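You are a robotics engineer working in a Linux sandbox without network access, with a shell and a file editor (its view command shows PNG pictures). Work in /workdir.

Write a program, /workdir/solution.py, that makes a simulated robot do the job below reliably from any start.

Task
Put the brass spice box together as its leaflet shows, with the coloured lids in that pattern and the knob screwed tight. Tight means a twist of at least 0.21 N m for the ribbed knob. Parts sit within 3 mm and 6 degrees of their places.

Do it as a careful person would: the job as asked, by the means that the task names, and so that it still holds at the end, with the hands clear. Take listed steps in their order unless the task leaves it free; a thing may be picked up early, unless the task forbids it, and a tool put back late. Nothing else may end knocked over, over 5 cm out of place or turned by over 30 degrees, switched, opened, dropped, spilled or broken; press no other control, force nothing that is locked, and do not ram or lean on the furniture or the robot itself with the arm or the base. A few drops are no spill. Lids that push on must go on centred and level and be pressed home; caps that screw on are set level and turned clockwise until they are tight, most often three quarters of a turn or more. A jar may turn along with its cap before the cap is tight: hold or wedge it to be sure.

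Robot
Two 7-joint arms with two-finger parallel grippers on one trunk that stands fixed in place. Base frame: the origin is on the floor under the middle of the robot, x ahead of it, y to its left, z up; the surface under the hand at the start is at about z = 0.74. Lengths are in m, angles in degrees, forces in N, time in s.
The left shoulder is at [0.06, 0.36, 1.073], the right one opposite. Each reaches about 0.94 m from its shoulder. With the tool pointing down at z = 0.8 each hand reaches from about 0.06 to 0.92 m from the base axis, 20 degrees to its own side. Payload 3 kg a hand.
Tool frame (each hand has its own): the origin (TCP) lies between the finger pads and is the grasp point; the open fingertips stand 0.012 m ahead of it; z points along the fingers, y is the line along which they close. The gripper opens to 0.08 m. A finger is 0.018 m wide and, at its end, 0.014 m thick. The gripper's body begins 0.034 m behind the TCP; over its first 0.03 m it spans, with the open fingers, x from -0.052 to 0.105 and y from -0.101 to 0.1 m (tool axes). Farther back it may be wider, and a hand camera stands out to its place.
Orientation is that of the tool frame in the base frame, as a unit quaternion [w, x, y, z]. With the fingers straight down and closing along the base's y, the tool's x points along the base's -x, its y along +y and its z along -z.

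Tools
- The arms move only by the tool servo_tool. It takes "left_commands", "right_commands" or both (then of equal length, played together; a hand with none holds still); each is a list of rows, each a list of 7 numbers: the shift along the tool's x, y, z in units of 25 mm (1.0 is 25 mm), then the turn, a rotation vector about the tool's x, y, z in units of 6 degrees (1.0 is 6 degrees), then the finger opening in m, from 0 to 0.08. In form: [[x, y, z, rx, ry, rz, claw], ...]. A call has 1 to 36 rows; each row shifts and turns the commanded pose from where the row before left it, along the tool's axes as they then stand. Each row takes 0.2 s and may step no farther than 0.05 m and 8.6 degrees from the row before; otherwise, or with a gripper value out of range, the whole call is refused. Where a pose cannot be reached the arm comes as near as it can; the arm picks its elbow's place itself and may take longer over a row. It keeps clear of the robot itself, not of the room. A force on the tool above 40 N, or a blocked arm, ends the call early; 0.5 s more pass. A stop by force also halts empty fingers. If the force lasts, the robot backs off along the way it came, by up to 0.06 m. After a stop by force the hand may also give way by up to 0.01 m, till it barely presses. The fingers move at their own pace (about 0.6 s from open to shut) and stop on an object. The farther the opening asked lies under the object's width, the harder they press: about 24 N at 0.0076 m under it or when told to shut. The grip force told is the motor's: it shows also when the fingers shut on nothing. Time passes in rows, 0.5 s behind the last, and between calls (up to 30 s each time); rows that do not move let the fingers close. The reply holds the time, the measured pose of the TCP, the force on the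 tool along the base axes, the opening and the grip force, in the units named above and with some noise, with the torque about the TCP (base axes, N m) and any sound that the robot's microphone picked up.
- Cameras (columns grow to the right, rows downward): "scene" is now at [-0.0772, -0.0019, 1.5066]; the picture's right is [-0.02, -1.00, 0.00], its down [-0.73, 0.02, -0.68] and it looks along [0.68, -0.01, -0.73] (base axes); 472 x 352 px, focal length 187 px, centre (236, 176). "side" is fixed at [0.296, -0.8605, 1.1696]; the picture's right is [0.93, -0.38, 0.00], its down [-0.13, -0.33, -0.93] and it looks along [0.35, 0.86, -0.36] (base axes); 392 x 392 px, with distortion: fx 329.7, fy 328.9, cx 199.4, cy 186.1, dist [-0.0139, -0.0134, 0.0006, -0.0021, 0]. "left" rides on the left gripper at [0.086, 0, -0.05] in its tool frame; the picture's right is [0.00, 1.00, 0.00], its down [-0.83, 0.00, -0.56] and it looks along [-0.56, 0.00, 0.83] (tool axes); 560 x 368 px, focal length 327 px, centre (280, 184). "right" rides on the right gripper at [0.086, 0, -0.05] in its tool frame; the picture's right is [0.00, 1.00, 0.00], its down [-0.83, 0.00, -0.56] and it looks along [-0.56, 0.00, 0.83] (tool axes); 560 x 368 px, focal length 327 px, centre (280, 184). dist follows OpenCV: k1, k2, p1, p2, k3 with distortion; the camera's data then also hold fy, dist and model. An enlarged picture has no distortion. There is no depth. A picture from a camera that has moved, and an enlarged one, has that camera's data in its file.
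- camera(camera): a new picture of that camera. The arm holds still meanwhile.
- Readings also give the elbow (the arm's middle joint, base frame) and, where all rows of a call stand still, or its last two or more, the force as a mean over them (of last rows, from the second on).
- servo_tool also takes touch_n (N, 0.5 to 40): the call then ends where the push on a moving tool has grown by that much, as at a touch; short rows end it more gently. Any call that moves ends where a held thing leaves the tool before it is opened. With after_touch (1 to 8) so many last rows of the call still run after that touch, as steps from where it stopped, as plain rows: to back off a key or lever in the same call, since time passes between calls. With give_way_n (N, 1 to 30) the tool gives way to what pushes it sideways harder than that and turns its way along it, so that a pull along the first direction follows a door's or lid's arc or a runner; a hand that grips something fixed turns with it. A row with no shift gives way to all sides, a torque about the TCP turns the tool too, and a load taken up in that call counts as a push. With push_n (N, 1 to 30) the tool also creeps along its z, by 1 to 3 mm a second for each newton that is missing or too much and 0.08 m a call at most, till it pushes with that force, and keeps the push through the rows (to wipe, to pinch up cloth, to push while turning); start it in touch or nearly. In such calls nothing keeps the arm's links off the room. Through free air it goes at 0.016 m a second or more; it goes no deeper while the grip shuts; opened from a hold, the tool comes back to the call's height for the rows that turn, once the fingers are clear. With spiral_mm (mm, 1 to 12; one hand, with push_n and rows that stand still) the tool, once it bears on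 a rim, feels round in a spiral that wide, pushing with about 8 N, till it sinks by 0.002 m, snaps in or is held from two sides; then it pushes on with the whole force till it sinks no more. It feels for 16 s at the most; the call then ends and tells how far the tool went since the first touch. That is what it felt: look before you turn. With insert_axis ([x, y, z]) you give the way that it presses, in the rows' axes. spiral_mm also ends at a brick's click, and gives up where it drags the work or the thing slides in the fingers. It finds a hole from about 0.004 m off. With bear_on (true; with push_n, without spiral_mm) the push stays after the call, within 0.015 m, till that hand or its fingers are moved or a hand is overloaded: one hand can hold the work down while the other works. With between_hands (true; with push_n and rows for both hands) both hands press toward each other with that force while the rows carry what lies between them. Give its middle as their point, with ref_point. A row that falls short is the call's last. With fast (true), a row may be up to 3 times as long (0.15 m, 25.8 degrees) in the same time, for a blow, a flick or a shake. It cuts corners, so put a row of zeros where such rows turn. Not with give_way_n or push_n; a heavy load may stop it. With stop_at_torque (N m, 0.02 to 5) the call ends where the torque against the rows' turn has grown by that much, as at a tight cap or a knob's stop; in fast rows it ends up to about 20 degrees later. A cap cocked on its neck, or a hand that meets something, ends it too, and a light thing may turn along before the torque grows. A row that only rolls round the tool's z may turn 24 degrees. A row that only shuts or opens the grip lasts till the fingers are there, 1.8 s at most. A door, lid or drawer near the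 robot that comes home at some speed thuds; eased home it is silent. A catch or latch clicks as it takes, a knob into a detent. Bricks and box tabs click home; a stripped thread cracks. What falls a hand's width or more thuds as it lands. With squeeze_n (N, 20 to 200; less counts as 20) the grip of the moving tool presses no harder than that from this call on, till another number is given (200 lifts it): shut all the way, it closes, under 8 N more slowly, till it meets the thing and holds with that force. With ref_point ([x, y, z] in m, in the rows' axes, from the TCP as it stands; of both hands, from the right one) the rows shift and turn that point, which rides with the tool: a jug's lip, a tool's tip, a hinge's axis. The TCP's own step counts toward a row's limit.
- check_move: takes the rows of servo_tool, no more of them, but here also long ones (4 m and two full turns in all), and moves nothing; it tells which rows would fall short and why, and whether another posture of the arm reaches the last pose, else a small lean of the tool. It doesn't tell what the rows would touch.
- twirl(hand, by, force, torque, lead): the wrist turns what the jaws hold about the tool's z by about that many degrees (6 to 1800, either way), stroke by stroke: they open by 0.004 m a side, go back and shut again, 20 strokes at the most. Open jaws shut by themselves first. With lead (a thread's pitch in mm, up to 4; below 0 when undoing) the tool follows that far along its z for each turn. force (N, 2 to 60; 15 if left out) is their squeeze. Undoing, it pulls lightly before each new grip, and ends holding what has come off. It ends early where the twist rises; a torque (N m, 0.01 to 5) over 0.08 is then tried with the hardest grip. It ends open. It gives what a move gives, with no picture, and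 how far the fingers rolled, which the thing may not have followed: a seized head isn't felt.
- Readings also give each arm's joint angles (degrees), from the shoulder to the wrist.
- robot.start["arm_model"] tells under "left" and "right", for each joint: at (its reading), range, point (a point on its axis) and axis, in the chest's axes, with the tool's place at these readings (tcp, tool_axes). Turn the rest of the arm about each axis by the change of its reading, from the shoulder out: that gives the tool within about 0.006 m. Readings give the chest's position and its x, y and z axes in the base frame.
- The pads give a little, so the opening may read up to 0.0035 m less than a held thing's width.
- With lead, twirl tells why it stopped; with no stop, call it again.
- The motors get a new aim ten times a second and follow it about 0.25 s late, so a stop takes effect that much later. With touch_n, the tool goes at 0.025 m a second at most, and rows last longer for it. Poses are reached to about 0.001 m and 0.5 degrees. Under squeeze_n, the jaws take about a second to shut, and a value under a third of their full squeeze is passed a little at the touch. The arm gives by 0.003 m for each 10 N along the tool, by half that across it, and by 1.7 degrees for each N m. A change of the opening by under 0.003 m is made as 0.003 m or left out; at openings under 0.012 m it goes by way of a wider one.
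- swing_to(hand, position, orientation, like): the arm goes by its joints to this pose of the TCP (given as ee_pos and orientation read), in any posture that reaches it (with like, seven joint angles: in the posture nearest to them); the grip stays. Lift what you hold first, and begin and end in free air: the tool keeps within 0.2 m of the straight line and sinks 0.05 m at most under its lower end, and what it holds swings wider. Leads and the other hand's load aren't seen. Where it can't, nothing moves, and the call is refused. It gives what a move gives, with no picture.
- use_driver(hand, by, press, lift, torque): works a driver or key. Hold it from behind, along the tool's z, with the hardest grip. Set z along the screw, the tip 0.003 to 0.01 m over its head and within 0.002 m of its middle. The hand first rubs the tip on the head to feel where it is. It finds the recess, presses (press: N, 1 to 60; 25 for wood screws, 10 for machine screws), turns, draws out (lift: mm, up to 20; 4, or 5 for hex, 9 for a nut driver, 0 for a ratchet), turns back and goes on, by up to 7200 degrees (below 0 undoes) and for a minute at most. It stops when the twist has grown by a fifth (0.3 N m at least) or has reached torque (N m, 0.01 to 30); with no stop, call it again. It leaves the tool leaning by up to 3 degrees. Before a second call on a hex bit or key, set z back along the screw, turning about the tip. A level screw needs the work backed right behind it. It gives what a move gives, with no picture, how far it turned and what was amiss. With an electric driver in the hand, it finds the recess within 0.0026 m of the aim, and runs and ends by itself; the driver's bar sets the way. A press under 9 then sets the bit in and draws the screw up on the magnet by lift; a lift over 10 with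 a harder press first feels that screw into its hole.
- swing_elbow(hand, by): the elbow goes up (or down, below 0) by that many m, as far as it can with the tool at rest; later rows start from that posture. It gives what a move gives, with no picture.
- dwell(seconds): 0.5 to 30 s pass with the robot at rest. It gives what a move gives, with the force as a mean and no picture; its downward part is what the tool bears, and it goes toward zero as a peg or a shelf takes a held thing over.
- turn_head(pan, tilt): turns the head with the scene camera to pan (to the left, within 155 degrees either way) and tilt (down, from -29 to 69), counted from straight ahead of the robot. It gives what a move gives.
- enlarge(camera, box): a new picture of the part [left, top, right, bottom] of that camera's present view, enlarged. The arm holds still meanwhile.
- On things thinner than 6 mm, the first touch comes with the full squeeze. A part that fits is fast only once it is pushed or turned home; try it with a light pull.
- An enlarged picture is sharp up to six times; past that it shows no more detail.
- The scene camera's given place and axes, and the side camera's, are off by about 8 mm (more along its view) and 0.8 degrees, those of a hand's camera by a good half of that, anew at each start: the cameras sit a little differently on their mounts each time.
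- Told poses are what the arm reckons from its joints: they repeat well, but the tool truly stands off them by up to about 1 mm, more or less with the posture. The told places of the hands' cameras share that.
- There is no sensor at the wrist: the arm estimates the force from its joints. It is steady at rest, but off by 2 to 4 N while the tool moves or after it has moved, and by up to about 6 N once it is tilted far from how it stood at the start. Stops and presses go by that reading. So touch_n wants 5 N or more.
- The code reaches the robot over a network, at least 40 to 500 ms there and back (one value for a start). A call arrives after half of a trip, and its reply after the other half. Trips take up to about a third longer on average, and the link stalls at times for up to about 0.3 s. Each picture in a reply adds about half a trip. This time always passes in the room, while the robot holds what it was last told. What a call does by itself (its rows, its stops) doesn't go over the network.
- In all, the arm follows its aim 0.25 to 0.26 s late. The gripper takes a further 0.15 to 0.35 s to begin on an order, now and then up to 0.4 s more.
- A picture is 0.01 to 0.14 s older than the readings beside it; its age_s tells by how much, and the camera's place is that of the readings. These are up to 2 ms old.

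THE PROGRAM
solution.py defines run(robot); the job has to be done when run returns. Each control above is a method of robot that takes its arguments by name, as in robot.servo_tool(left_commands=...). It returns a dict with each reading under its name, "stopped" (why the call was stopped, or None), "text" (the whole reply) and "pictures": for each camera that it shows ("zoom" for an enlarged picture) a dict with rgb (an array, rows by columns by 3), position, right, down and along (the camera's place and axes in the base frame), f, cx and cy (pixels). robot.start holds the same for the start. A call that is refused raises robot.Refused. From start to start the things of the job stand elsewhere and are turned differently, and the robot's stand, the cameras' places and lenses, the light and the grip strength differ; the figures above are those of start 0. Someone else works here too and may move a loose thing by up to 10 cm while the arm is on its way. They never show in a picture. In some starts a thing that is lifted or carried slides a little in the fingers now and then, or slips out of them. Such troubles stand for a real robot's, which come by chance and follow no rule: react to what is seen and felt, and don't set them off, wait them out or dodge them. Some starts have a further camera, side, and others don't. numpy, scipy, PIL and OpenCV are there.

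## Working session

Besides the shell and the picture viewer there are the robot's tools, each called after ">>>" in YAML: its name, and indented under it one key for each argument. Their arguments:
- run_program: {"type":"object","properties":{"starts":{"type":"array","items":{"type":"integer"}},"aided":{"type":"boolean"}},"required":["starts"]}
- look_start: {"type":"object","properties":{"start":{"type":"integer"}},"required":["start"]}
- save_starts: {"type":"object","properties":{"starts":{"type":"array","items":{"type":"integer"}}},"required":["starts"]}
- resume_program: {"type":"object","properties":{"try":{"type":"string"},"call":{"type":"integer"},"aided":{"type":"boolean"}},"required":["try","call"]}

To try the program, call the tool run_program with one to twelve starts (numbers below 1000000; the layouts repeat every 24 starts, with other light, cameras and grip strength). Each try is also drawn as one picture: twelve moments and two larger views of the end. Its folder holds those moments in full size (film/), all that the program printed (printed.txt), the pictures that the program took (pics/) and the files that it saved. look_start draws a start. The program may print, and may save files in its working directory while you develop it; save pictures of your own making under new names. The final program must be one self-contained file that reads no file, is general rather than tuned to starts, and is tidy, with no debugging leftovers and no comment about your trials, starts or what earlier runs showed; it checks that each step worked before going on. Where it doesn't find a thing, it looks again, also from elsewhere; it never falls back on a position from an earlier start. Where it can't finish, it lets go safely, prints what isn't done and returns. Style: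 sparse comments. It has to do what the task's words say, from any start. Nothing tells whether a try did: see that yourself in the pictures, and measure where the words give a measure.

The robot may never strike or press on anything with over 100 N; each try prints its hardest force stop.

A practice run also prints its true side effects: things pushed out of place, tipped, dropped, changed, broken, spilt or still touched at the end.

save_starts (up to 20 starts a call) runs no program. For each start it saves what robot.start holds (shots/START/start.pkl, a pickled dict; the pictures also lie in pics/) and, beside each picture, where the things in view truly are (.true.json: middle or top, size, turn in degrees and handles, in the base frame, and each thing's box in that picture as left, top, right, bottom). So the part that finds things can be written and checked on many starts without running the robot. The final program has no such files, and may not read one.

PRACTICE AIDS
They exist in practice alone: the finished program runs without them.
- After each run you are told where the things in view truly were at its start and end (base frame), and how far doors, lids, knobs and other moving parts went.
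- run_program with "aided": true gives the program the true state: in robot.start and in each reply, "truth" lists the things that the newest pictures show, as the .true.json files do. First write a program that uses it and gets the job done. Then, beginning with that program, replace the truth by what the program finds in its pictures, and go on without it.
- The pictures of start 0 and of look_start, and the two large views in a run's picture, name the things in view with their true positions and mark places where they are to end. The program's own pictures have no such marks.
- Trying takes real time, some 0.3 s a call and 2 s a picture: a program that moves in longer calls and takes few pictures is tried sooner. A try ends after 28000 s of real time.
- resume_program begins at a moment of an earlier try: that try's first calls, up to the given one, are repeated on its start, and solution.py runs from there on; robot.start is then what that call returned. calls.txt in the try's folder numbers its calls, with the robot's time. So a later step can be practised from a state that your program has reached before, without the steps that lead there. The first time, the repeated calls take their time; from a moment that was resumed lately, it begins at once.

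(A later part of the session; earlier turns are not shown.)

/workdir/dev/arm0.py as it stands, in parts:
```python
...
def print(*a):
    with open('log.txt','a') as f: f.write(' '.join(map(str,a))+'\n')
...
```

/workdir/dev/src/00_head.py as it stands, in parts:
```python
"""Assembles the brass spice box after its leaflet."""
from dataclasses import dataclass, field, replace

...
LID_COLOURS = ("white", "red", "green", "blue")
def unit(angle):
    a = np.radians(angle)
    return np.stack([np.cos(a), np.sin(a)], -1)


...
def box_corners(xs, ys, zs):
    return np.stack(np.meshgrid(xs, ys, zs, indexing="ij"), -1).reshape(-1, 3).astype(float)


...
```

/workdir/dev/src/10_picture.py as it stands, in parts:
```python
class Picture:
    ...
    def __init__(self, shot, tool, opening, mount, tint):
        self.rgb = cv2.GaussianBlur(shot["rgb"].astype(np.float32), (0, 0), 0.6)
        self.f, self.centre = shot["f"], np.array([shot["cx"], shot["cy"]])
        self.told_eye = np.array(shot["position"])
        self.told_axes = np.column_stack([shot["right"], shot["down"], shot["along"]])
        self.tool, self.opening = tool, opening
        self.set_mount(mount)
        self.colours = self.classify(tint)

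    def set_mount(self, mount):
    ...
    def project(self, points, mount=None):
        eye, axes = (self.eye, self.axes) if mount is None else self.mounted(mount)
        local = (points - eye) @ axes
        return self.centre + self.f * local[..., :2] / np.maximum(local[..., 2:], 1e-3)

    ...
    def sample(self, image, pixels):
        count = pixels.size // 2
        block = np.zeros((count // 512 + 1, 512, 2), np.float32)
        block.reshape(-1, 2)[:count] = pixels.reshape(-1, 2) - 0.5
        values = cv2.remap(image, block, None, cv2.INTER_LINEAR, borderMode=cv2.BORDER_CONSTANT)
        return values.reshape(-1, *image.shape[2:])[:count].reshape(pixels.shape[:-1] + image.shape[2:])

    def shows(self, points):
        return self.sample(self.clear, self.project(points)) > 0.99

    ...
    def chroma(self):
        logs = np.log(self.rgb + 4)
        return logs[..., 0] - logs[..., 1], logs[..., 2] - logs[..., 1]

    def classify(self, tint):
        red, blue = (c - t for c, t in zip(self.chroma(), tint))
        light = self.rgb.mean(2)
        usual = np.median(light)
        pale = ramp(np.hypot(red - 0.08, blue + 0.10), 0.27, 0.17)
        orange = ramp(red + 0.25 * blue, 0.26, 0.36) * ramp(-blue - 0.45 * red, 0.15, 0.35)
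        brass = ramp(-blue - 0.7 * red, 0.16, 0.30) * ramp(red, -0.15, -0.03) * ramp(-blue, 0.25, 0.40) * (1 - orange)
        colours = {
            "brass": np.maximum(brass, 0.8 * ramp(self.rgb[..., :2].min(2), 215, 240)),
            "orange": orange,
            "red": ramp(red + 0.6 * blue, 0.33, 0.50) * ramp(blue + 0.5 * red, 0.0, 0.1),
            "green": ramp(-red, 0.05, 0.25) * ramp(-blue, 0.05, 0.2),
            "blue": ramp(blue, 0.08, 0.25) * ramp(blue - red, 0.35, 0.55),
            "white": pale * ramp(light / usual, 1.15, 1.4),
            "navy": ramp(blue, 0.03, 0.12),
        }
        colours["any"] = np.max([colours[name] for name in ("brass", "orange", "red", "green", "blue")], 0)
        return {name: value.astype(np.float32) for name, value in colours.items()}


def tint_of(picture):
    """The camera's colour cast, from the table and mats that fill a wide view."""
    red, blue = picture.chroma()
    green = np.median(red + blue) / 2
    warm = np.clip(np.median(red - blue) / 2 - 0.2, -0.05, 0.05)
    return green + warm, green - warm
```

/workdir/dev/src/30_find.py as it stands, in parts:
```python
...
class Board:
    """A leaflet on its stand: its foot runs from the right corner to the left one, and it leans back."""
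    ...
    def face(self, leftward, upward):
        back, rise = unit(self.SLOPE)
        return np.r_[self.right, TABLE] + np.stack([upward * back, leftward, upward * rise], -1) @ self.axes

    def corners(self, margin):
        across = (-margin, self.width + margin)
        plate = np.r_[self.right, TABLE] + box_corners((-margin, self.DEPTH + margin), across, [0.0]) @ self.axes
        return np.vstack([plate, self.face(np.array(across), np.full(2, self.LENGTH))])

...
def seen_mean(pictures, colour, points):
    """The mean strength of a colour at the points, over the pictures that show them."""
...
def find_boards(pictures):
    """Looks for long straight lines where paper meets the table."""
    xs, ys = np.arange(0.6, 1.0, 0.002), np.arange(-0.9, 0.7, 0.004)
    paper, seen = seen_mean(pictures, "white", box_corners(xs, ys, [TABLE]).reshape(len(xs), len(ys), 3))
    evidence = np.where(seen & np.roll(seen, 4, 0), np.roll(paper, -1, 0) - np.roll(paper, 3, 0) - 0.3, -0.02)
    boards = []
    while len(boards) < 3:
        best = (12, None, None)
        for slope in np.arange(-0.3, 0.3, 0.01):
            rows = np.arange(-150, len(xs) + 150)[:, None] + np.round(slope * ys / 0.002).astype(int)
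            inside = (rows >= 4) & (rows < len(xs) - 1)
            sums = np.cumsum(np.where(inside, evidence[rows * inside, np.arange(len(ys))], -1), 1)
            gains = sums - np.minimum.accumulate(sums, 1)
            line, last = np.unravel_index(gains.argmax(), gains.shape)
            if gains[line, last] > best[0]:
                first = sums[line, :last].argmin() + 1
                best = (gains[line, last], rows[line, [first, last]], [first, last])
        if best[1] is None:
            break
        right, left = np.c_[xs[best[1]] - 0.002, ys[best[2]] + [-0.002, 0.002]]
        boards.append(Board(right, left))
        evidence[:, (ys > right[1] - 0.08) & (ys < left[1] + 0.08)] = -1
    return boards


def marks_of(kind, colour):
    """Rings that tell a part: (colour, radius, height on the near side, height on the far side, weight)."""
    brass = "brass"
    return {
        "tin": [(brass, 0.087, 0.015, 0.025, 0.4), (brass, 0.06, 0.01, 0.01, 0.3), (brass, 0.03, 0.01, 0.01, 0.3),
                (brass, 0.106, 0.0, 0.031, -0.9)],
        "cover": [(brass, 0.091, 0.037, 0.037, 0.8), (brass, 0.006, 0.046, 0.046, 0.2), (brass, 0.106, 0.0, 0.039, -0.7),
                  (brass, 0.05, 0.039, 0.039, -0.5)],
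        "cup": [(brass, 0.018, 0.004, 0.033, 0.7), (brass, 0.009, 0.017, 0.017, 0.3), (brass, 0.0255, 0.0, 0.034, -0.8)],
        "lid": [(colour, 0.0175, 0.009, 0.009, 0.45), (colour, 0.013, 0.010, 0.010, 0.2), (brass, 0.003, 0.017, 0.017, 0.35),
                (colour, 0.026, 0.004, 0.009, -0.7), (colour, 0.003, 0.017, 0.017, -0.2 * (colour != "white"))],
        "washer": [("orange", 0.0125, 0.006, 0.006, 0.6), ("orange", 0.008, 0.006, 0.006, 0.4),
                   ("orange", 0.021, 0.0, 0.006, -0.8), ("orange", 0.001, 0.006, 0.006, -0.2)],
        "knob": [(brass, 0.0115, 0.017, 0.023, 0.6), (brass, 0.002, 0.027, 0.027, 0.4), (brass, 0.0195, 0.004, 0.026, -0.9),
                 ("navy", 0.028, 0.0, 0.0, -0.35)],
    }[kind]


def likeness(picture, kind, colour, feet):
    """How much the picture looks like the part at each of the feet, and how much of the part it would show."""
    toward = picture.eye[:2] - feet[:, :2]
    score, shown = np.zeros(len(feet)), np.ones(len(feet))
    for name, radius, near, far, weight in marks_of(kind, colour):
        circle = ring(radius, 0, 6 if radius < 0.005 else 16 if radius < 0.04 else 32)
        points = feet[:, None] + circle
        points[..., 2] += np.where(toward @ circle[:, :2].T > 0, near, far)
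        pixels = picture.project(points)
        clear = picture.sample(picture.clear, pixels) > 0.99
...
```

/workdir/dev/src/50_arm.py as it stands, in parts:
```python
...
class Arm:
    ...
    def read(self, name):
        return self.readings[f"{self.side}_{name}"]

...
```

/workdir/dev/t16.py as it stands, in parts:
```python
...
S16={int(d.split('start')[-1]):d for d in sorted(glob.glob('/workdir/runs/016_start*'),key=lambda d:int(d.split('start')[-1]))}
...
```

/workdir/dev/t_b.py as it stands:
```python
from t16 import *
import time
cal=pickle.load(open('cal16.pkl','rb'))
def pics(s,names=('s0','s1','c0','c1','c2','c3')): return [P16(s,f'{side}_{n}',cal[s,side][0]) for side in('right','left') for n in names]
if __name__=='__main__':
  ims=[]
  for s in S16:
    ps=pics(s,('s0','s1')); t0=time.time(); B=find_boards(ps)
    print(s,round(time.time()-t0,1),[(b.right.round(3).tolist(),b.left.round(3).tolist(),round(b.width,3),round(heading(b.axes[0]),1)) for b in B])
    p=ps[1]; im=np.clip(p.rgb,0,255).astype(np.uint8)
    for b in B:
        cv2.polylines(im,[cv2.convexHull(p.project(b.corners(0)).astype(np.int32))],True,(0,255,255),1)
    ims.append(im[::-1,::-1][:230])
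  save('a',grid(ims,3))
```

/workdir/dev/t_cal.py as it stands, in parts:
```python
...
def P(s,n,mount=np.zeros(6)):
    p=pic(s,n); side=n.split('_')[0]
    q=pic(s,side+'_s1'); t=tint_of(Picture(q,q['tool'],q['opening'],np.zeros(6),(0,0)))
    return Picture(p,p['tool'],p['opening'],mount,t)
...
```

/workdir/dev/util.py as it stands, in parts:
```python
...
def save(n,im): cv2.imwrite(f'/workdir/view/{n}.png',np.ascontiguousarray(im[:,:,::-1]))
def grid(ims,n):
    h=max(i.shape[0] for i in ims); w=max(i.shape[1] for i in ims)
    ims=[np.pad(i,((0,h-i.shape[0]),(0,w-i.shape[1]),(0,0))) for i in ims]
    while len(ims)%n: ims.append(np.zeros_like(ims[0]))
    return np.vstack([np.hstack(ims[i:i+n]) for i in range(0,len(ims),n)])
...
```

```bash
cd /workdir; cat dev/e4.py | cut -c1-240; cat dev/t_true.py; sed -n 1,30p dev/t_h.py | cut -c1-200; cat dev/t_far3.py | cut -c1-200; cat dev/t_cal.py | head -30
```

```text
def run(robot):
    io=IO(robot); L,R=Arm(io,'left'),Arm(io,'right')
    T=robot.start['truth']; pickle.dump(T,open('truth.pkl','wb'))
    def shot(a,name):
        r=io.call('camera',camera=a.side); p=r['pictures'][a.side]; p['side']=a.side; p['tool']=a.pose(); p['opening']=a.read('opening'); p['truth']=r.get('truth')
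        pickle.dump(p,open(name+'.pkl','wb')); return p
    def near(p,nm,xy):
        c=[t for t in p['truth'] if nm in t['name']]
        return min(c,key=lambda t:np.linalg.norm(np.array(t['centre'][:2])-xy)) if c else None
    tt=[t for t in T if 'tin' in t['name']][0]; tin=np.array(tt['centre'][:2]); ty=tt['yaw']
    L.move(pose([0.4,0.45,1.05]))
    a=R
    def yawnear(y,xy,per=180):
        b=a.bearing(xy)+30; return b+(y-b+per/2)%per-per/2
    def freeyaw(xy,others):
        best=max(range(0,180,10),key=lambda y:min(min(np.linalg.norm(xy+s*0.035*unit(y+90)-np.array(o['centre'][:2]))-o['size'][0]/2 for s in (-1,1)) for o in others))
        return yawnear(best,xy)
    cups=sorted([t for t in T if t['name']=='spice cup'],key=lambda t:np.linalg.norm(np.array(t['centre'][:2])-a.shoulder))
    seats=[tin]+[tin+0.055*unit(ty+60*k) for k in range(6)]
    for k,c in enumerate(cups):
        xy=np.array(c['centre'][:2])
        if np.linalg.norm(xy-a.shoulder)>0.79: print('skip'); continue
        print('--- cup',k)
        y=freeyaw(xy,[t for t in T if t is not c]); depth=0.014 if k<6 else 0.007
        zg=0.774-depth+0.012
        a.move(pose([*xy,0.84],y),claw=0.06,hold=1); p=shot(a,f'cup{k}_a'); t=near(p,'spice cup',xy); print(t); xy=np.array(t['centre'][:2])
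        a.move(pose([*xy,0.82],y)); a.move(pose([*xy,zg],y),step=0.02,hold=1); a.move(a.aim,claw=0.0)
        a.move(pose([*xy,zg+0.05],y),step=0.02); p=shot(a,f'cup{k}_b'); print(near(p,'spice cup',xy))
        tt=near(p,'tin',tin) or tt
        s=seats[k]; y2=yawnear(ty+60*(k-1)+(0 if k in(0,1,6) else 15),s)
        a.move(pose([*(s+0.03*unit(y2)),zg+0.05],y2),hold=1); p=shot(a,f'cup{k}_c'); print(near(p,'spice cup',s+0.03*unit(y2)),near(p,'tin',tin))
        a.move(pose([*s,zg+0.045],y2)); a.move(pose([*s,zg+0.016],y2),step=0.02,hold=1); shot(a,f'cup{k}_d')
        r=a.move(pose([*s,zg+(0.0 if k<6 else 0.010)],y2),step=0.003,touch_n=6); print(r['text'].split('\n')[0])
        a.move(a.aim,claw=0.048); a.move(pose([*s,0.84],y2),step=0.02); a.move(a.aim,claw=0.08); p=shot(a,f'cup{k}_e'); print(near(p,'spice cup',s),'seat',s.round(4))
    lids=[t for t in T if 'lid' in t['name']]
    for k,c in enumerate(lids):
        xy=np.array(c['centre'][:2])
        if np.linalg.norm(xy-a.shoulder)>0.79: print('skip'); continue
        print('--- lid',k); nm=c['name']
        y=yawnear(0,xy); zg=0.74+0.012+0.012
        a.move(pose([*xy,0.83],y),claw=0.04,hold=1); p=shot(a,f'lid{k}_a'); t=near(p,nm,xy); print(t); xy=np.array(t['centre'][:2])
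        a.move(pose([*xy,0.80],y)); a.move(pose([*xy,zg],y),step=0.02,hold=1); a.move(a.aim,claw=0.0)
        a.move(pose([*xy,zg+0.06],y),step=0.02); p=shot(a,f'lid{k}_b'); print(near(p,nm,xy))
        s=seats[k]; y2=yawnear(0,s)
        a.move(pose([*(s+0.03*unit(y2)),zg+0.06],y2),hold=1); p=shot(a,f'lid{k}_c'); print(near(p,nm,s+0.03*unit(y2)))
        t=near(p,'spice cup',s); s=np.array(t['centre'][:2]) if np.linalg.norm(np.array(t['centre'][:2])-s)<0.01 else s
        a.move(pose([*s,zg+0.042],y2),hold=1); shot(a,f'lid{k}_d')
        for dz in (0.036,0.034,0.032,0.030,0.028):
            r=a.move(pose([*s,zg+dz],y2),step=0.002,hold=2)
        a.move(a.aim,claw=0.025); a.move(pose([*s,0.85],y2),step=0.02); a.move(a.aim,claw=0.08); p=shot(a,f'lid{k}_e'); print(near(p,nm,s))
    R.move(pose([0.4,-0.45,1.05]))
    a=L; c=[t for t in T if 'cover' in t['name']][0]; xy=np.array(c['centre'][:2]); y=-20
    print('--- cover')
    a.move(pose([*xy,0.90],y),claw=0.05,hold=1); p=shot(a,'cover_a'); t=near(p,'cover',xy); print(t); xy=np.array(t['centre'][:2])
    zg=0.74+0.0405+0.012
    a.move(pose([*xy,0.85],y)); a.move(pose([*xy,zg],y),step=0.02,hold=1); a.move(a.aim,claw=0.0)
    a.move(pose([*xy,zg+0.065],y),step=0.01,hold=2); p=shot(a,'cover_b'); print(near(p,'cover',xy))
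    a.move(pose([*tin,zg+0.065],y),step=0.02,hold=2); p=shot(a,'cover_c'); print(near(p,'cover',tin),near(p,'tin',tin))
    for dz in (0.04,0.034,0.030,0.026,0.024,0.022,0.020,0.018):
        r=a.move(pose([*tin,zg+dz],y),step=0.004,hold=2)
        if dz==0.034: shot(a,'cover_d')
    a.move(a.aim,claw=0.05); a.move(pose([*tin,0.90],y),step=0.02); p=shot(a,'cover_e'); print(near(p,'cover',tin))
# dev-only: mounts from cups at their true places
from t_cal import *
import os
def topart(t):
    k='tin' if 'tin' in t['name'] else 'cover' if 'cover' in t['name'] else 'lid' if 'lid' in t['name'] else 'cup'
    z=t['foot_top_z'][0]
    return Part(k,t['name'].split()[0] if k=='lid' else 'brass',pose([*t['centre'][:2],z],t['yaw']))
def shots(s):
    out=[]
    for f in sorted(glob.glob(SETS[s]+'/right_*.pkl')):
        out.append((f,pickle.load(open(f,'rb')),T(s)))
    for f in sorted(glob.glob(f'/workdir/runs/008_start{s}/*_[ace].pkl')):
        p=pickle.load(open(f,'rb'))
        if p['side']=='right': out.append((f,p,p['truth']))
    return out
def mk(p,m): return Picture(p,p['tool'],p['opening'],m,(0,0))
if __name__=='__main__':
  SHAPES['cup']=replace(SHAPES['cup'],edges=((0.021,0.034,'all'),))
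  cal=pickle.load(open('cal.pkl','rb')); res={}
  U=np.array([0.001]*3+[np.radians(0.1)]*3)
  for s in SETS:
    m=cal[s][0]*(s not in (6,9,16)); S=[(mk(p,m),[topart(t) for t in tr]) for f,p,tr in shots(s)]
    items=[]
    for p,parts in S:
        for q in parts:
            if q.kind=='cup' and q.pose[2]<0.745 and p.shows(q.pose[:3]+ring(0.021,0.034)).mean()>0.9:
                o=[o for o in parts if o is not q and o.kind in('cup','lid')]
                items.append([p,q,o,refine(p,slide(p,q,o,0.012),o)])
    x=m/U
    for it,(w,sl) in enumerate(((1.5,3),(2.5,1),(2,0.6),(1.5,0.5))):
        M=[(match_edges(p,f if it==0 else q,o,w),q) for p,q,o,f in items]; M=[(a,q) for a,q in M if a]
        x=least_squares(lambda x:np.concatenate([a.weights*a.misses(q.pose,x*U) for a,q in M]),x,loss='cauchy',f_scale=sl).x
        for p,_ in S: p.set_mount(x*U)
    e=np.array([(refine(p,q,o).xy-q.xy)*1000 for p,q,o,f in items])
    print(s,len(items),np.round(x[:3],1),np.round(x[3:]/10,2),'resid mm',np.median(np.abs(e),0).round(2),np.percentile(np.abs(e),90).round(2)); res[s]=x*U
  pickle.dump(res,open('truecal.pkl','wb'))
from t_wk import *
true=pickle.load(open('truecal.pkl','rb'))
for s in (0,21):
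  for n,dz in [(f'cup{k}',0.032) for k in (0,2,4,6)]+[(f'lid{k}',0.024) for k in (0,2,3,5)]+[('cover',0.0525)]+([('washer',0.0128),('knob',0.023)] if s==0 else []):
    o=[]
    for k in 'bcd':
        f=f'../runs/{"009" if n in("washer","knob") else "008"}_start{s}/{n}_{k}.pkl'
        try: p=pickle.load(open(f,'rb'))
        except: continue
        if (s,p['side']) in cal: m=cal[s,p['side']][0]
        elif p['side']=='right': m=true[s]
        else: continue
        P_=Picture(p,p['tool'],p['opening'],m,(0,0)); R=tool_axes(P_.tool)
        q=fit_held(P_,Part(n.rstrip('0123456'),'brass',pose(P_.tool[:3]-[0,0,dz+(0.007 if n=='cup6' else 0)],P_.tool[3])))
        off=(q.pose[:3]-P_.tool[:3])@R*1000; ax=np.degrees(turn_of(q.pose)[:,2]@R)
        o.append(f"{off.round(1)} {ax[:2].round(1)} {q.score:.2f}")
    print(s,n,' | '.join(o))
exec(open('t_far2.py').read().split('def grasp(part,yaw,lean,lead)')[0])
def grasp(part,yaw,lean,off):
    p=pose([0,0,0],yaw,lean); R=tool_axes(p)
    drop=-min((box_corners((-0.009,0.009),[0],[0.012])@R.T)[:,2])
    c=R@np.array([0.006*np.clip(-R[2,0]*4,-1,1),off,0.012])
    p[:3]=part.pose[:3]+[-c[0],-c[1],part.shape.grip_height+drop]
    return p
s=0
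ps=pics(s,('s0','s1')); B=find_boards(ps); T=[topart(t) for t in T16(s)]
q=max([q for q in T if q.colour=='red'],key=lambda q:q.xy[0]); sg=-1; az=heading(q.xy-(0.06,-0.36))
O=[o for o in T if o.kind=='lid' and o is not q]
for off in (0,0.015,0.028):
  H=hand_points(0.022+2*off)
  for sl in (0.003,0.006,0.009):
    C=np.array([grasp(q,az+dd+180,t*unit(az+dd),off*k) for t in range(30,76,3) for dd in range(-20,61,3) for k in(-1,1)])
    C=np.array([c for c in C if slack(sg,c)>sl]); o=[]
    for name,f in(('solid',solid),('thin',thin)):
        Board.distance=f; X=at_poses(H,C)
        cl=np.minimum(clearance(X,O,B),X[:,-len(HAND_BODY):,2].min(1)-TABLE); i=cl.argmax(); c=C[i]
        o.append(f"{name} {cl[i]*1000:.0f}mm t{np.hypot(*c[4:]):.0f} d{wrap(heading(c[4:])-az):.0f} slack{slack(sg,c)*1000:.0f}")
    print(off,sl,o)
from util import *
exec(''.join(open(f).read() for f in sorted(glob.glob('src/[0-4]*.py'))))
def P(s,n,mount=np.zeros(6)):
    p=pic(s,n); side=n.split('_')[0]
    q=pic(s,side+'_s1'); t=tint_of(Picture(q,q['tool'],q['opening'],np.zeros(6),(0,0)))
    return Picture(p,p['tool'],p['opening'],mount,t)
def T(s): return pickle.load(open(SETS[s]+'/truth.pkl','rb'))
def draw(p,parts,k=2,others=()):
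    im=cv2.resize(np.clip(p.rgb,0,255).astype(np.uint8),None,fx=k,fy=k,interpolation=cv2.INTER_CUBIC)
    for q in parts:
        pts,_=visible_outline(p,q,others)
        for u,v in p.project(placed(pts,q.pose))*k: cv2.circle(im,(int(u),int(v)),1,(0,255,255),-1)
    return im[::-1,::-1]
if __name__=='__main__':
  out={}
  for s in SETS:
    t=[t for t in T(s) if 'tin' in t['name']][0]
    ps=[P(s,f'right_c{k}') for k in range(4)]
    tins=[]
    for p in ps:
        q=Part('tin','brass',pose([*t['centre'][:2],TABLE],t['yaw']))
        q=max((slide(p,q.moved(q.pose+[0,0,dz,0,0,0]),(),0.012) for dz in (0,)),key=lambda q:0)
        for i in range(2): q=refine(p,q,(),(0,1,2,3,4,5))
        tins.append(q)
    m,tin=calibrate(ps,tins)
    out[s]=(m,tin.pose)
    print(s,np.round([q.score for q in tins],2),'mount',np.round(m[:3]*1000,1),np.round(np.degrees(m[3:]),2),'err',np.round((tin.xy-t['centre'][:2])*1000,1),round(wrap(tin.pose[3]-t['yaw'],60),1),round(tin.score,2))
    if s==0: save('a',grid([draw(p,[tin],1.4) for p in ps],2))
  pickle.dump(out,open('cal.pkl','wb'))
```

View /workdir/start0/pics/000_scene.png

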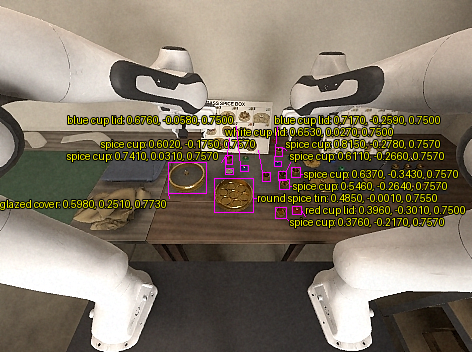

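```bash
cd /workdir/dev; cat > t_p0.py <<'E'
from t_b import *
ims=[]
for s in (0,5,9,16):
    ps=pics(s,('s0','s1')); B=find_boards(ps)
    print(s,[(b.right.round(3).tolist(),b.left.round(3).tolist(),round(b.width,3)) for b in B])
    b=min(B,key=lambda b:abs(b.right[1]+b.left[1]))
    L,U=np.meshgrid(np.arange(b.width,0,-0.001),np.arange(0.2,0,-0.001))
    for p in (ps[1],ps[3]):
        ims.append(np.clip(p.sample(p.rgb,p.project(b.face(L,U))),0,255).astype(np.uint8))
save('a',grid(ims,2))
E
python t_p0.py
```

```text
0 [([0.81, -0.218], [0.834, 0.214], 0.433), ([0.816, -0.626], [0.812, -0.55], 0.076)]
5 [([0.822, -0.214], [0.844, 0.222], 0.437)]
9 [([0.796, -0.014], [0.84, 0.414], 0.43), ([0.816, -0.602], [0.812, -0.402], 0.2)]
16 [([0.828, -0.13], [0.824, 0.302], 0.432), ([0.818, -0.614], [0.816, -0.454], 0.16)]
```

View /workdir/view/a.png

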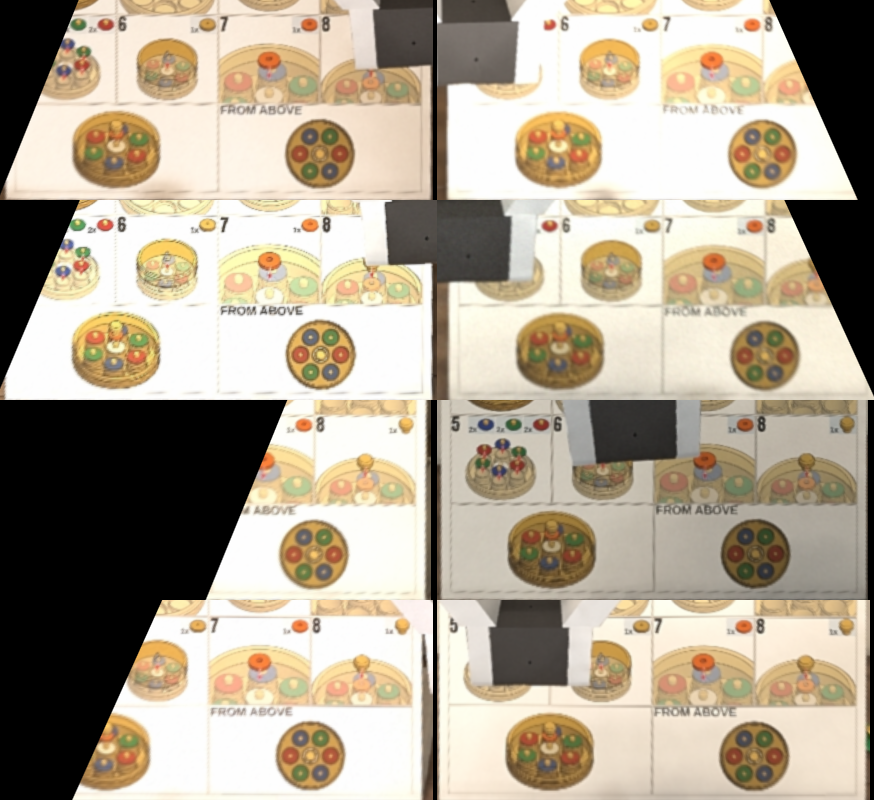

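```bash
cd /workdir/dev; python - <<'E'
import re
s=open('src/30_find.py').read()
s=s.replace('''        boards.append(Board(right, left))
        evidence[:, (ys > right[1] - 0.08) & (ys < left[1] + 0.08)] = -1
    return boards
''','''        boards.append(Board(right, left))
        evidence[:, (ys > right[1] - 0.08) & (ys < left[1] + 0.08)] = -1
    return [board for board in boards if is_printed(pictures, board)]


def is_printed(pictures, board):
    spots = board.face(*np.meshgrid(np.arange(0, board.width, 0.004), np.arange(0.01, 0.2, 0.004)))
    ink, seen = seen_mean(pictures, "any", spots)
    return ink[seen].sum() > 0.03 * max(seen.sum(), 1)


def read_pattern(pictures, boards):
    """The lids' colours in the leaflet's view from above, anticlockwise from the right, or None."""
    pattern, best = None, 0.08
    dots = (0.020 * unit(np.arange(6) * 60) * [-1, 1])[:, None] + 0.005 * unit(np.arange(6) * 60)
    for board, picture in itertools.product(boards, pictures):
        middles = box_corners(np.arange(0.0, board.width, 0.002), np.arange(0.025, 0.07, 0.002), [0])[:, :2]
        spots = board.face(*np.moveaxis(middles[:, None, None] + dots, -1, 0))
        around = board.face(*np.moveaxis(middles[:, None] + 0.041 * unit(np.arange(12) * 30), -1, 0))
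        red, blue = (picture.sample(c, picture.project(spots)).mean(-1) for c in picture.chroma())
        inks = np.array([red + 0.5 * blue, -red - 0.3 * blue, blue])
        order = np.argsort(-inks, axis=-1)
        ranked = np.take_along_axis(inks, order, -1)
        apart = (np.sort(np.hstack(order[..., :2]), axis=1) == np.arange(6)).all(1)
        paper = picture.sample(picture.colours["white"], picture.project(around)).mean(1)
        merit = (ranked[..., 1] - ranked[..., 2]).min(0) * apart * picture.shows(spots).all((1, 2)) * (paper > 0.6)
        if merit.max(initial=0) > best:
            best = merit.max()
            pairs = order[:, merit.argmax(), :2]
            pattern = [LID_COLOURS[1 + np.argwhere(pairs == dot)[0, 0]] for dot in range(6)]
    return pattern
''')
open('src/30_find.py','w').write(s)
s=open('src/00_head.py').read()
s=s.replace('from dataclasses import','import itertools\nfrom dataclasses import')
open('src/00_head.py','w').write(s)
s=open('src/10_picture.py').read()
s=s.replace('''        self.colours = self.classify(tint)
''','''        self.tint = tint or self.colour_cast()
        self.colours = self.classify(self.tint)
''')
s=s[:s.index('def tint_of')].rstrip('\n')+'\n\n\n'
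s=s.replace('''    def classify(self''','''    def colour_cast(self):
        """From the table and mats that fill a wide view."""
        red, blue = self.chroma()
        green = np.median(red + blue) / 2
        warm = np.clip(np.median(red - blue) / 2 - 0.2, -0.05, 0.05)
        return green + warm, green - warm

    def classify(self''')
open('src/10_picture.py','w').write(s)
s=open('t_cal.py').read()
s=s.replace("def P(s,n","def tint_of(p): return p.colour_cast()\ndef P(s,n",1)
open('t_cal.py','w').write(s)
E
cat > t_p.py <<'E'
from t_b import *
src=open('src/30_find.py').read()
exec(src[src.index('def read_pattern'):src.index('def marks_of')].replace('return pattern','return pattern,round(float(best),2)').replace('None, 0.08','None, 0.0'))
for s in S16:
    ps=pics(s,('s0','s1')); t0=time.time(); B=find_boards(ps); t1=time.time()
    o=[]
    for b in B:
        o.append(str(round(b.right[1],2))+' '+' '.join((''.join(c[0] for c in r[0]) if r[0] else '-')+':'+str(r[1]) for r in [read_pattern([p],[b]) for p in ps]))
    print(s,round(t1-t0,1),round(time.time()-t1,1),' | '.join(o))
E
python t_p.py
```

```text
0 0.4 0.1 -0.22 -:0.0 rgbrgb:0.38 -:0.0 rgbrgb:0.37 | -0.63 -:0.0 -:0.0 -:0.0 -:0.0
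2 0.2 0.1 -0.19 -:0.0 rgbrgb:0.4 -:0.0 rgbrgb:0.33
4 0.4 0.1 -0.17 -:0.0 rgbrgb:0.38 -:0.0 rgbrgb:0.38 | -0.64 -:0.0 -:0.0 -:0.0 -:0.0 | 0.42 -:0.0 -:0.0 -:0.0 rbbrgg:0.0
5 0.2 0.1 -0.21 -:0.0 rgbrgb:0.38 -:0.0 rgbrgb:0.34
6 0.2 0.1 -0.15 -:0.0 rgbrgb:0.39 -:0.0 rgbrgb:0.38
8 0.4 0.1 -0.13 -:0.0 rgbrgb:0.38 -:0.0 rgbrgb:0.35 | -0.63 -:0.0 brrggb:0.0 -:0.0 -:0.0
9 0.4 0.1 -0.01 -:0.0 rgbrgb:0.36 -:0.0 rgbrgb:0.41 | -0.6 -:0.0 -:0.0 -:0.0 -:0.0
10 0.2 0.1 -0.17 -:0.0 rgbrgb:0.37 -:0.0 rgbrgb:0.4
15 0.2 0.1 -0.26 -:0.0 rgbrgb:0.36 -:0.0 rgbrgb:0.38
16 0.4 0.1 -0.13 -:0.0 rgbrgb:0.38 -:0.0 rgbrgb:0.38 | -0.61 -:0.0 -:0.0 -:0.0 -:0.0
17 0.4 0.1 -0.21 -:0.0 rgbrgb:0.37 -:0.0 rgbrgb:0.38 | -0.63 -:0.0 -:0.0 -:0.0 -:0.0
22 0.4 0.1 -0.17 -:0.0 rgbrgb:0.38 -:0.0 rgbrgb:0.38 | -0.61 -:0.0 brrbgg:0.0 -:0.0 -:0.0
```

```bash
cd /workdir/dev; cat > t_p1.py <<'E'
from t_b import *
ims=[]
for s in (4,9):
    ps=pics(s,('s0','s1')); B=find_boards(ps)
    print(s,[(b.right.round(3).tolist(),b.left.round(3).tolist(),round(b.width,3)) for b in B])
    for p in (ps[3],ps[1]):
        im=np.clip(p.rgb,0,255).astype(np.uint8)
        for b in B: cv2.polylines(im,[cv2.convexHull(p.project(b.corners(0)).astype(np.int32))],True,(0,255,255),1)
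        ims.append(im[::-1,::-1])
save('a',grid(ims,2))
E
python t_p1.py
```

```text
4 [([0.85, -0.17], [0.87, 0.258], 0.428), ([0.87, -0.638], [0.864, -0.502], 0.136), ([0.916, 0.422], [0.916, 0.65], 0.228)]
9 [([0.796, -0.014], [0.84, 0.414], 0.43), ([0.816, -0.602], [0.812, -0.402], 0.2)]
```

View /workdir/view/a.png

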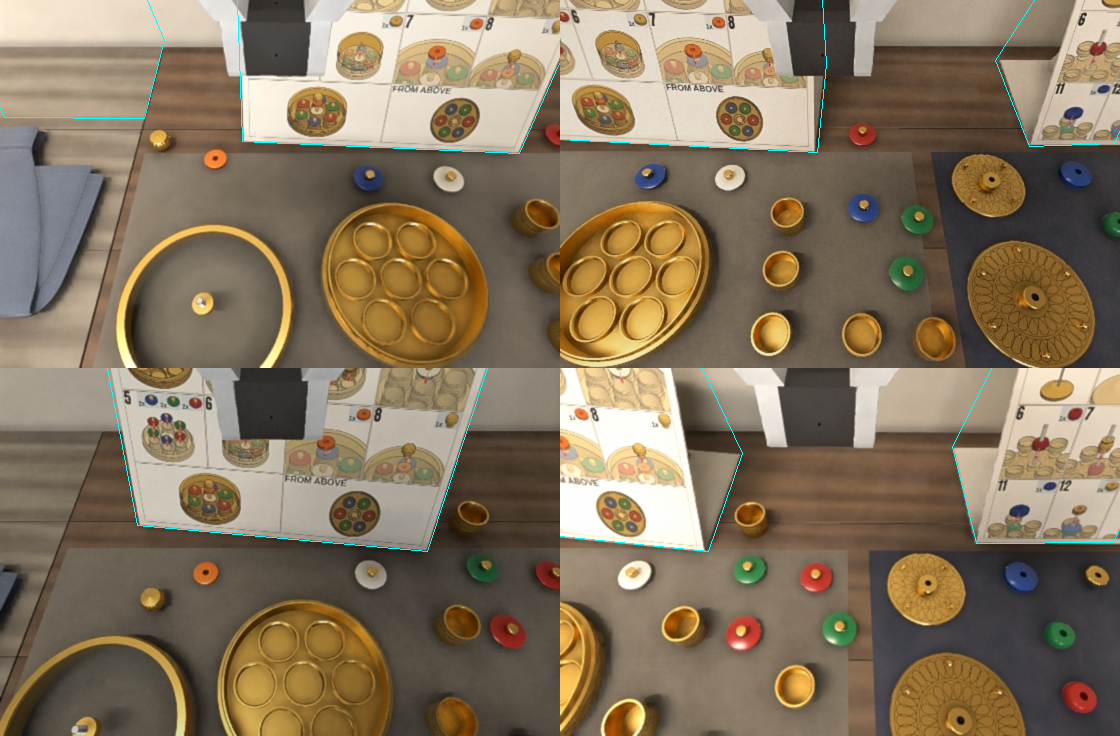

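```bash
cd /workdir/dev; cat > t_p2.py <<'E'
from t_b import *
import t_cal
t_cal.is_printed=lambda p,b:True
for s in S16:
    ps=pics(s,('s0','s1')); B=find_boards(ps); o=[]
    for board in B:
        spots = board.face(*np.meshgrid(np.arange(0, board.width, 0.004), np.arange(0.01, 0.2, 0.004)))
        r=[]
        for c in ('any','white','orange','red','green','blue'):
            ink, seen = seen_mean(ps, c, spots); r.append(ink[seen].mean())
        o.append(f"{board.right[1]:.2f} w{board.width:.2f} {np.round(r,3)}")
    print(s,' | '.join(o))
E
python t_p2.py
```

```text
0 -0.22 w0.43 [0.53  0.687 0.011 0.003 0.003 0.   ] | -0.63 w0.08 [0.351 0.715 0.    0.001 0.005 0.013]
2 -0.19 w0.43 [0.232 0.616 0.014 0.002 0.001 0.   ]
4 -0.17 w0.43 [0.267 0.665 0.012 0.002 0.002 0.   ] | -0.64 w0.14 [0.074 0.629 0.    0.012 0.002 0.018] | 0.42 w0.23 [0.098 0.705 0.    0.    0.    0.   ]
5 -0.21 w0.44 [0.6   0.689 0.009 0.004 0.005 0.   ]
6 -0.15 w0.43 [0.323 0.663 0.011 0.001 0.003 0.   ]
8 -0.13 w0.43 [0.382 0.711 0.01  0.001 0.002 0.   ] | -0.63 w0.18 [0.054 0.666 0.    0.017 0.002 0.013] | 0.47 w0.19 [0.    0.594 0.    0.    0.    0.   ]
9 -0.01 w0.43 [0.25  0.696 0.008 0.005 0.006 0.001] | -0.60 w0.20 [0.106 0.605 0.    0.014 0.001 0.008]
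10 -0.17 w0.43 [0.196 0.614 0.014 0.    0.001 0.   ]
15 -0.26 w0.43 [0.47  0.708 0.011 0.004 0.004 0.   ]
16 -0.13 w0.43 [0.516 0.667 0.011 0.    0.002 0.   ] | -0.61 w0.16 [0.191 0.585 0.    0.018 0.002 0.012]
17 -0.21 w0.44 [0.41  0.702 0.011 0.003 0.004 0.   ] | -0.63 w0.08 [0.126 0.715 0.    0.001 0.006 0.028]
22 -0.17 w0.43 [0.321 0.714 0.007 0.002 0.003 0.   ] | -0.61 w0.16 [0.115 0.588 0.    0.018 0.003 0.014] | 0.47 w0.18 [0.    0.593 0.    0.    0.    0.   ]
```

```bash
cd /workdir/dev; cat t_c2.py; df -h /workdir | tail -1; du -sh ../runs; ls ../runs/016_start0/ ../runs/016_start0/pics | head -50 | tr '\n' ' '; cat ../runs/016_start0/pics/*right.json | head -c 700; head -5 ../runs/016_start0/calls.txt | cut -c1-200
```

```text
from t16 import *
import time,sys
from multiprocessing import Pool
true=pickle.load(open('truecal.pkl','rb'))
def go(a):
    s,side=a
    t=[t for t in T16(s) if 'tin' in t['name']][0]
    ps=[P16(s,f'{side}_c{k}') for k in range(4)]+[P16(s,f'{side}_s0')]; t0=time.time()
    m,tin=calibrate(ps,Part('tin','brass',pose([*np.array(t['centre'][:2])+[0.004,-0.003],TABLE],t['yaw']+1)))
    o=f"{s} {side[0]} {np.round(m[:3]*1000,1)} {np.round(np.degrees(m[3:]),2)} err {np.round((tin.xy-t['centre'][:2])*1000,1)} {round(wrap(tin.pose[3]-t['yaw'],60),1)} {round(tin.score,2)} {round(time.time()-t0,1)}"
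    if side=='right' and s in true: o+=f"\n   T{np.round(true[s][:3]*1000,1)} {np.round(np.degrees(true[s][3:]),2)}"
    return a,(m,tin.pose),o
out={}
with Pool(2) as pool:
  for a,r,o in pool.imap(go,[(s,side) for s in S16 for side in('right','left')]): out[a]=r; print(o)
pickle.dump(out,open('cal16.pkl','wb'))
/dev/vda        252G  2.6G   79G   4% /
1.1G	../runs
../runs/016_start0/: calls.txt film film.png left_c0.pkl left_c1.pkl left_c2.pkl left_c3.pkl left_s0.pkl left_s1.pkl log.txt pics printed.txt right_c0.pkl right_c1.pkl right_c2.pkl right_c3.pkl right_s0.pkl right_s1.pkl solution.py truth.pkl  ../runs/016_start0/pics: 000_left.json 000_left.png 000_right.json 000_right.png 000_scene.json 000_scene.png 000_side.json 000_side.png 003_right.json 003_right.png 006_right.json 006_right.png 008_right.json 008_right.png 011_right.json 011_right.png 013_right.json 013_right.png 016_right.json 016_right.png 020_left.json 020_left.png 022_left.json 022_left.png 025_left.json 025_left.png 027_left.json {"position": [0.4271, -0.2706, 1.1283], "right": [0.0002, 1.0, 0.0024], "down": [0.8256, -0.0015, 0.5643], "along": [0.5643, 0.0019, -0.8256], "f": 326.9, "cx": 280.0, "cy": 184.0, "age_s": 0.075}{"position": [0.3925, -0.1995, 1.1623], "right": [-0.0013, 1.0, -0.0049], "down": [0.9866, 0.0022, 0.1632], "along": [0.1632, -0.0047, -0.9866], "f": 326.9, "cx": 280.0, "cy": 184.0, "age_s": 0.083}{"position": [0.5577, -0.1999, 1.1577], "right": [-0.002, 1.0, -0.0031], "down": [0.8727, 0.0033, 0.4881], "along": [0.4881, -0.0018, -0.8727], "f": 326.9, "cx": 280.0, "cy": 184.0, "age_s": 0.068}{"position": [0.4556, 0.1398, 0.9702], "right": [0.7615, 0.6481, 0.0021], "down": [0.5348, -0.6302, 0.5629], 1 2.2 s servo_tool
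2 3.9 s servo_tool
3 4.1 s camera
4 6.0 s servo_tool
5 6.2 s camera
```

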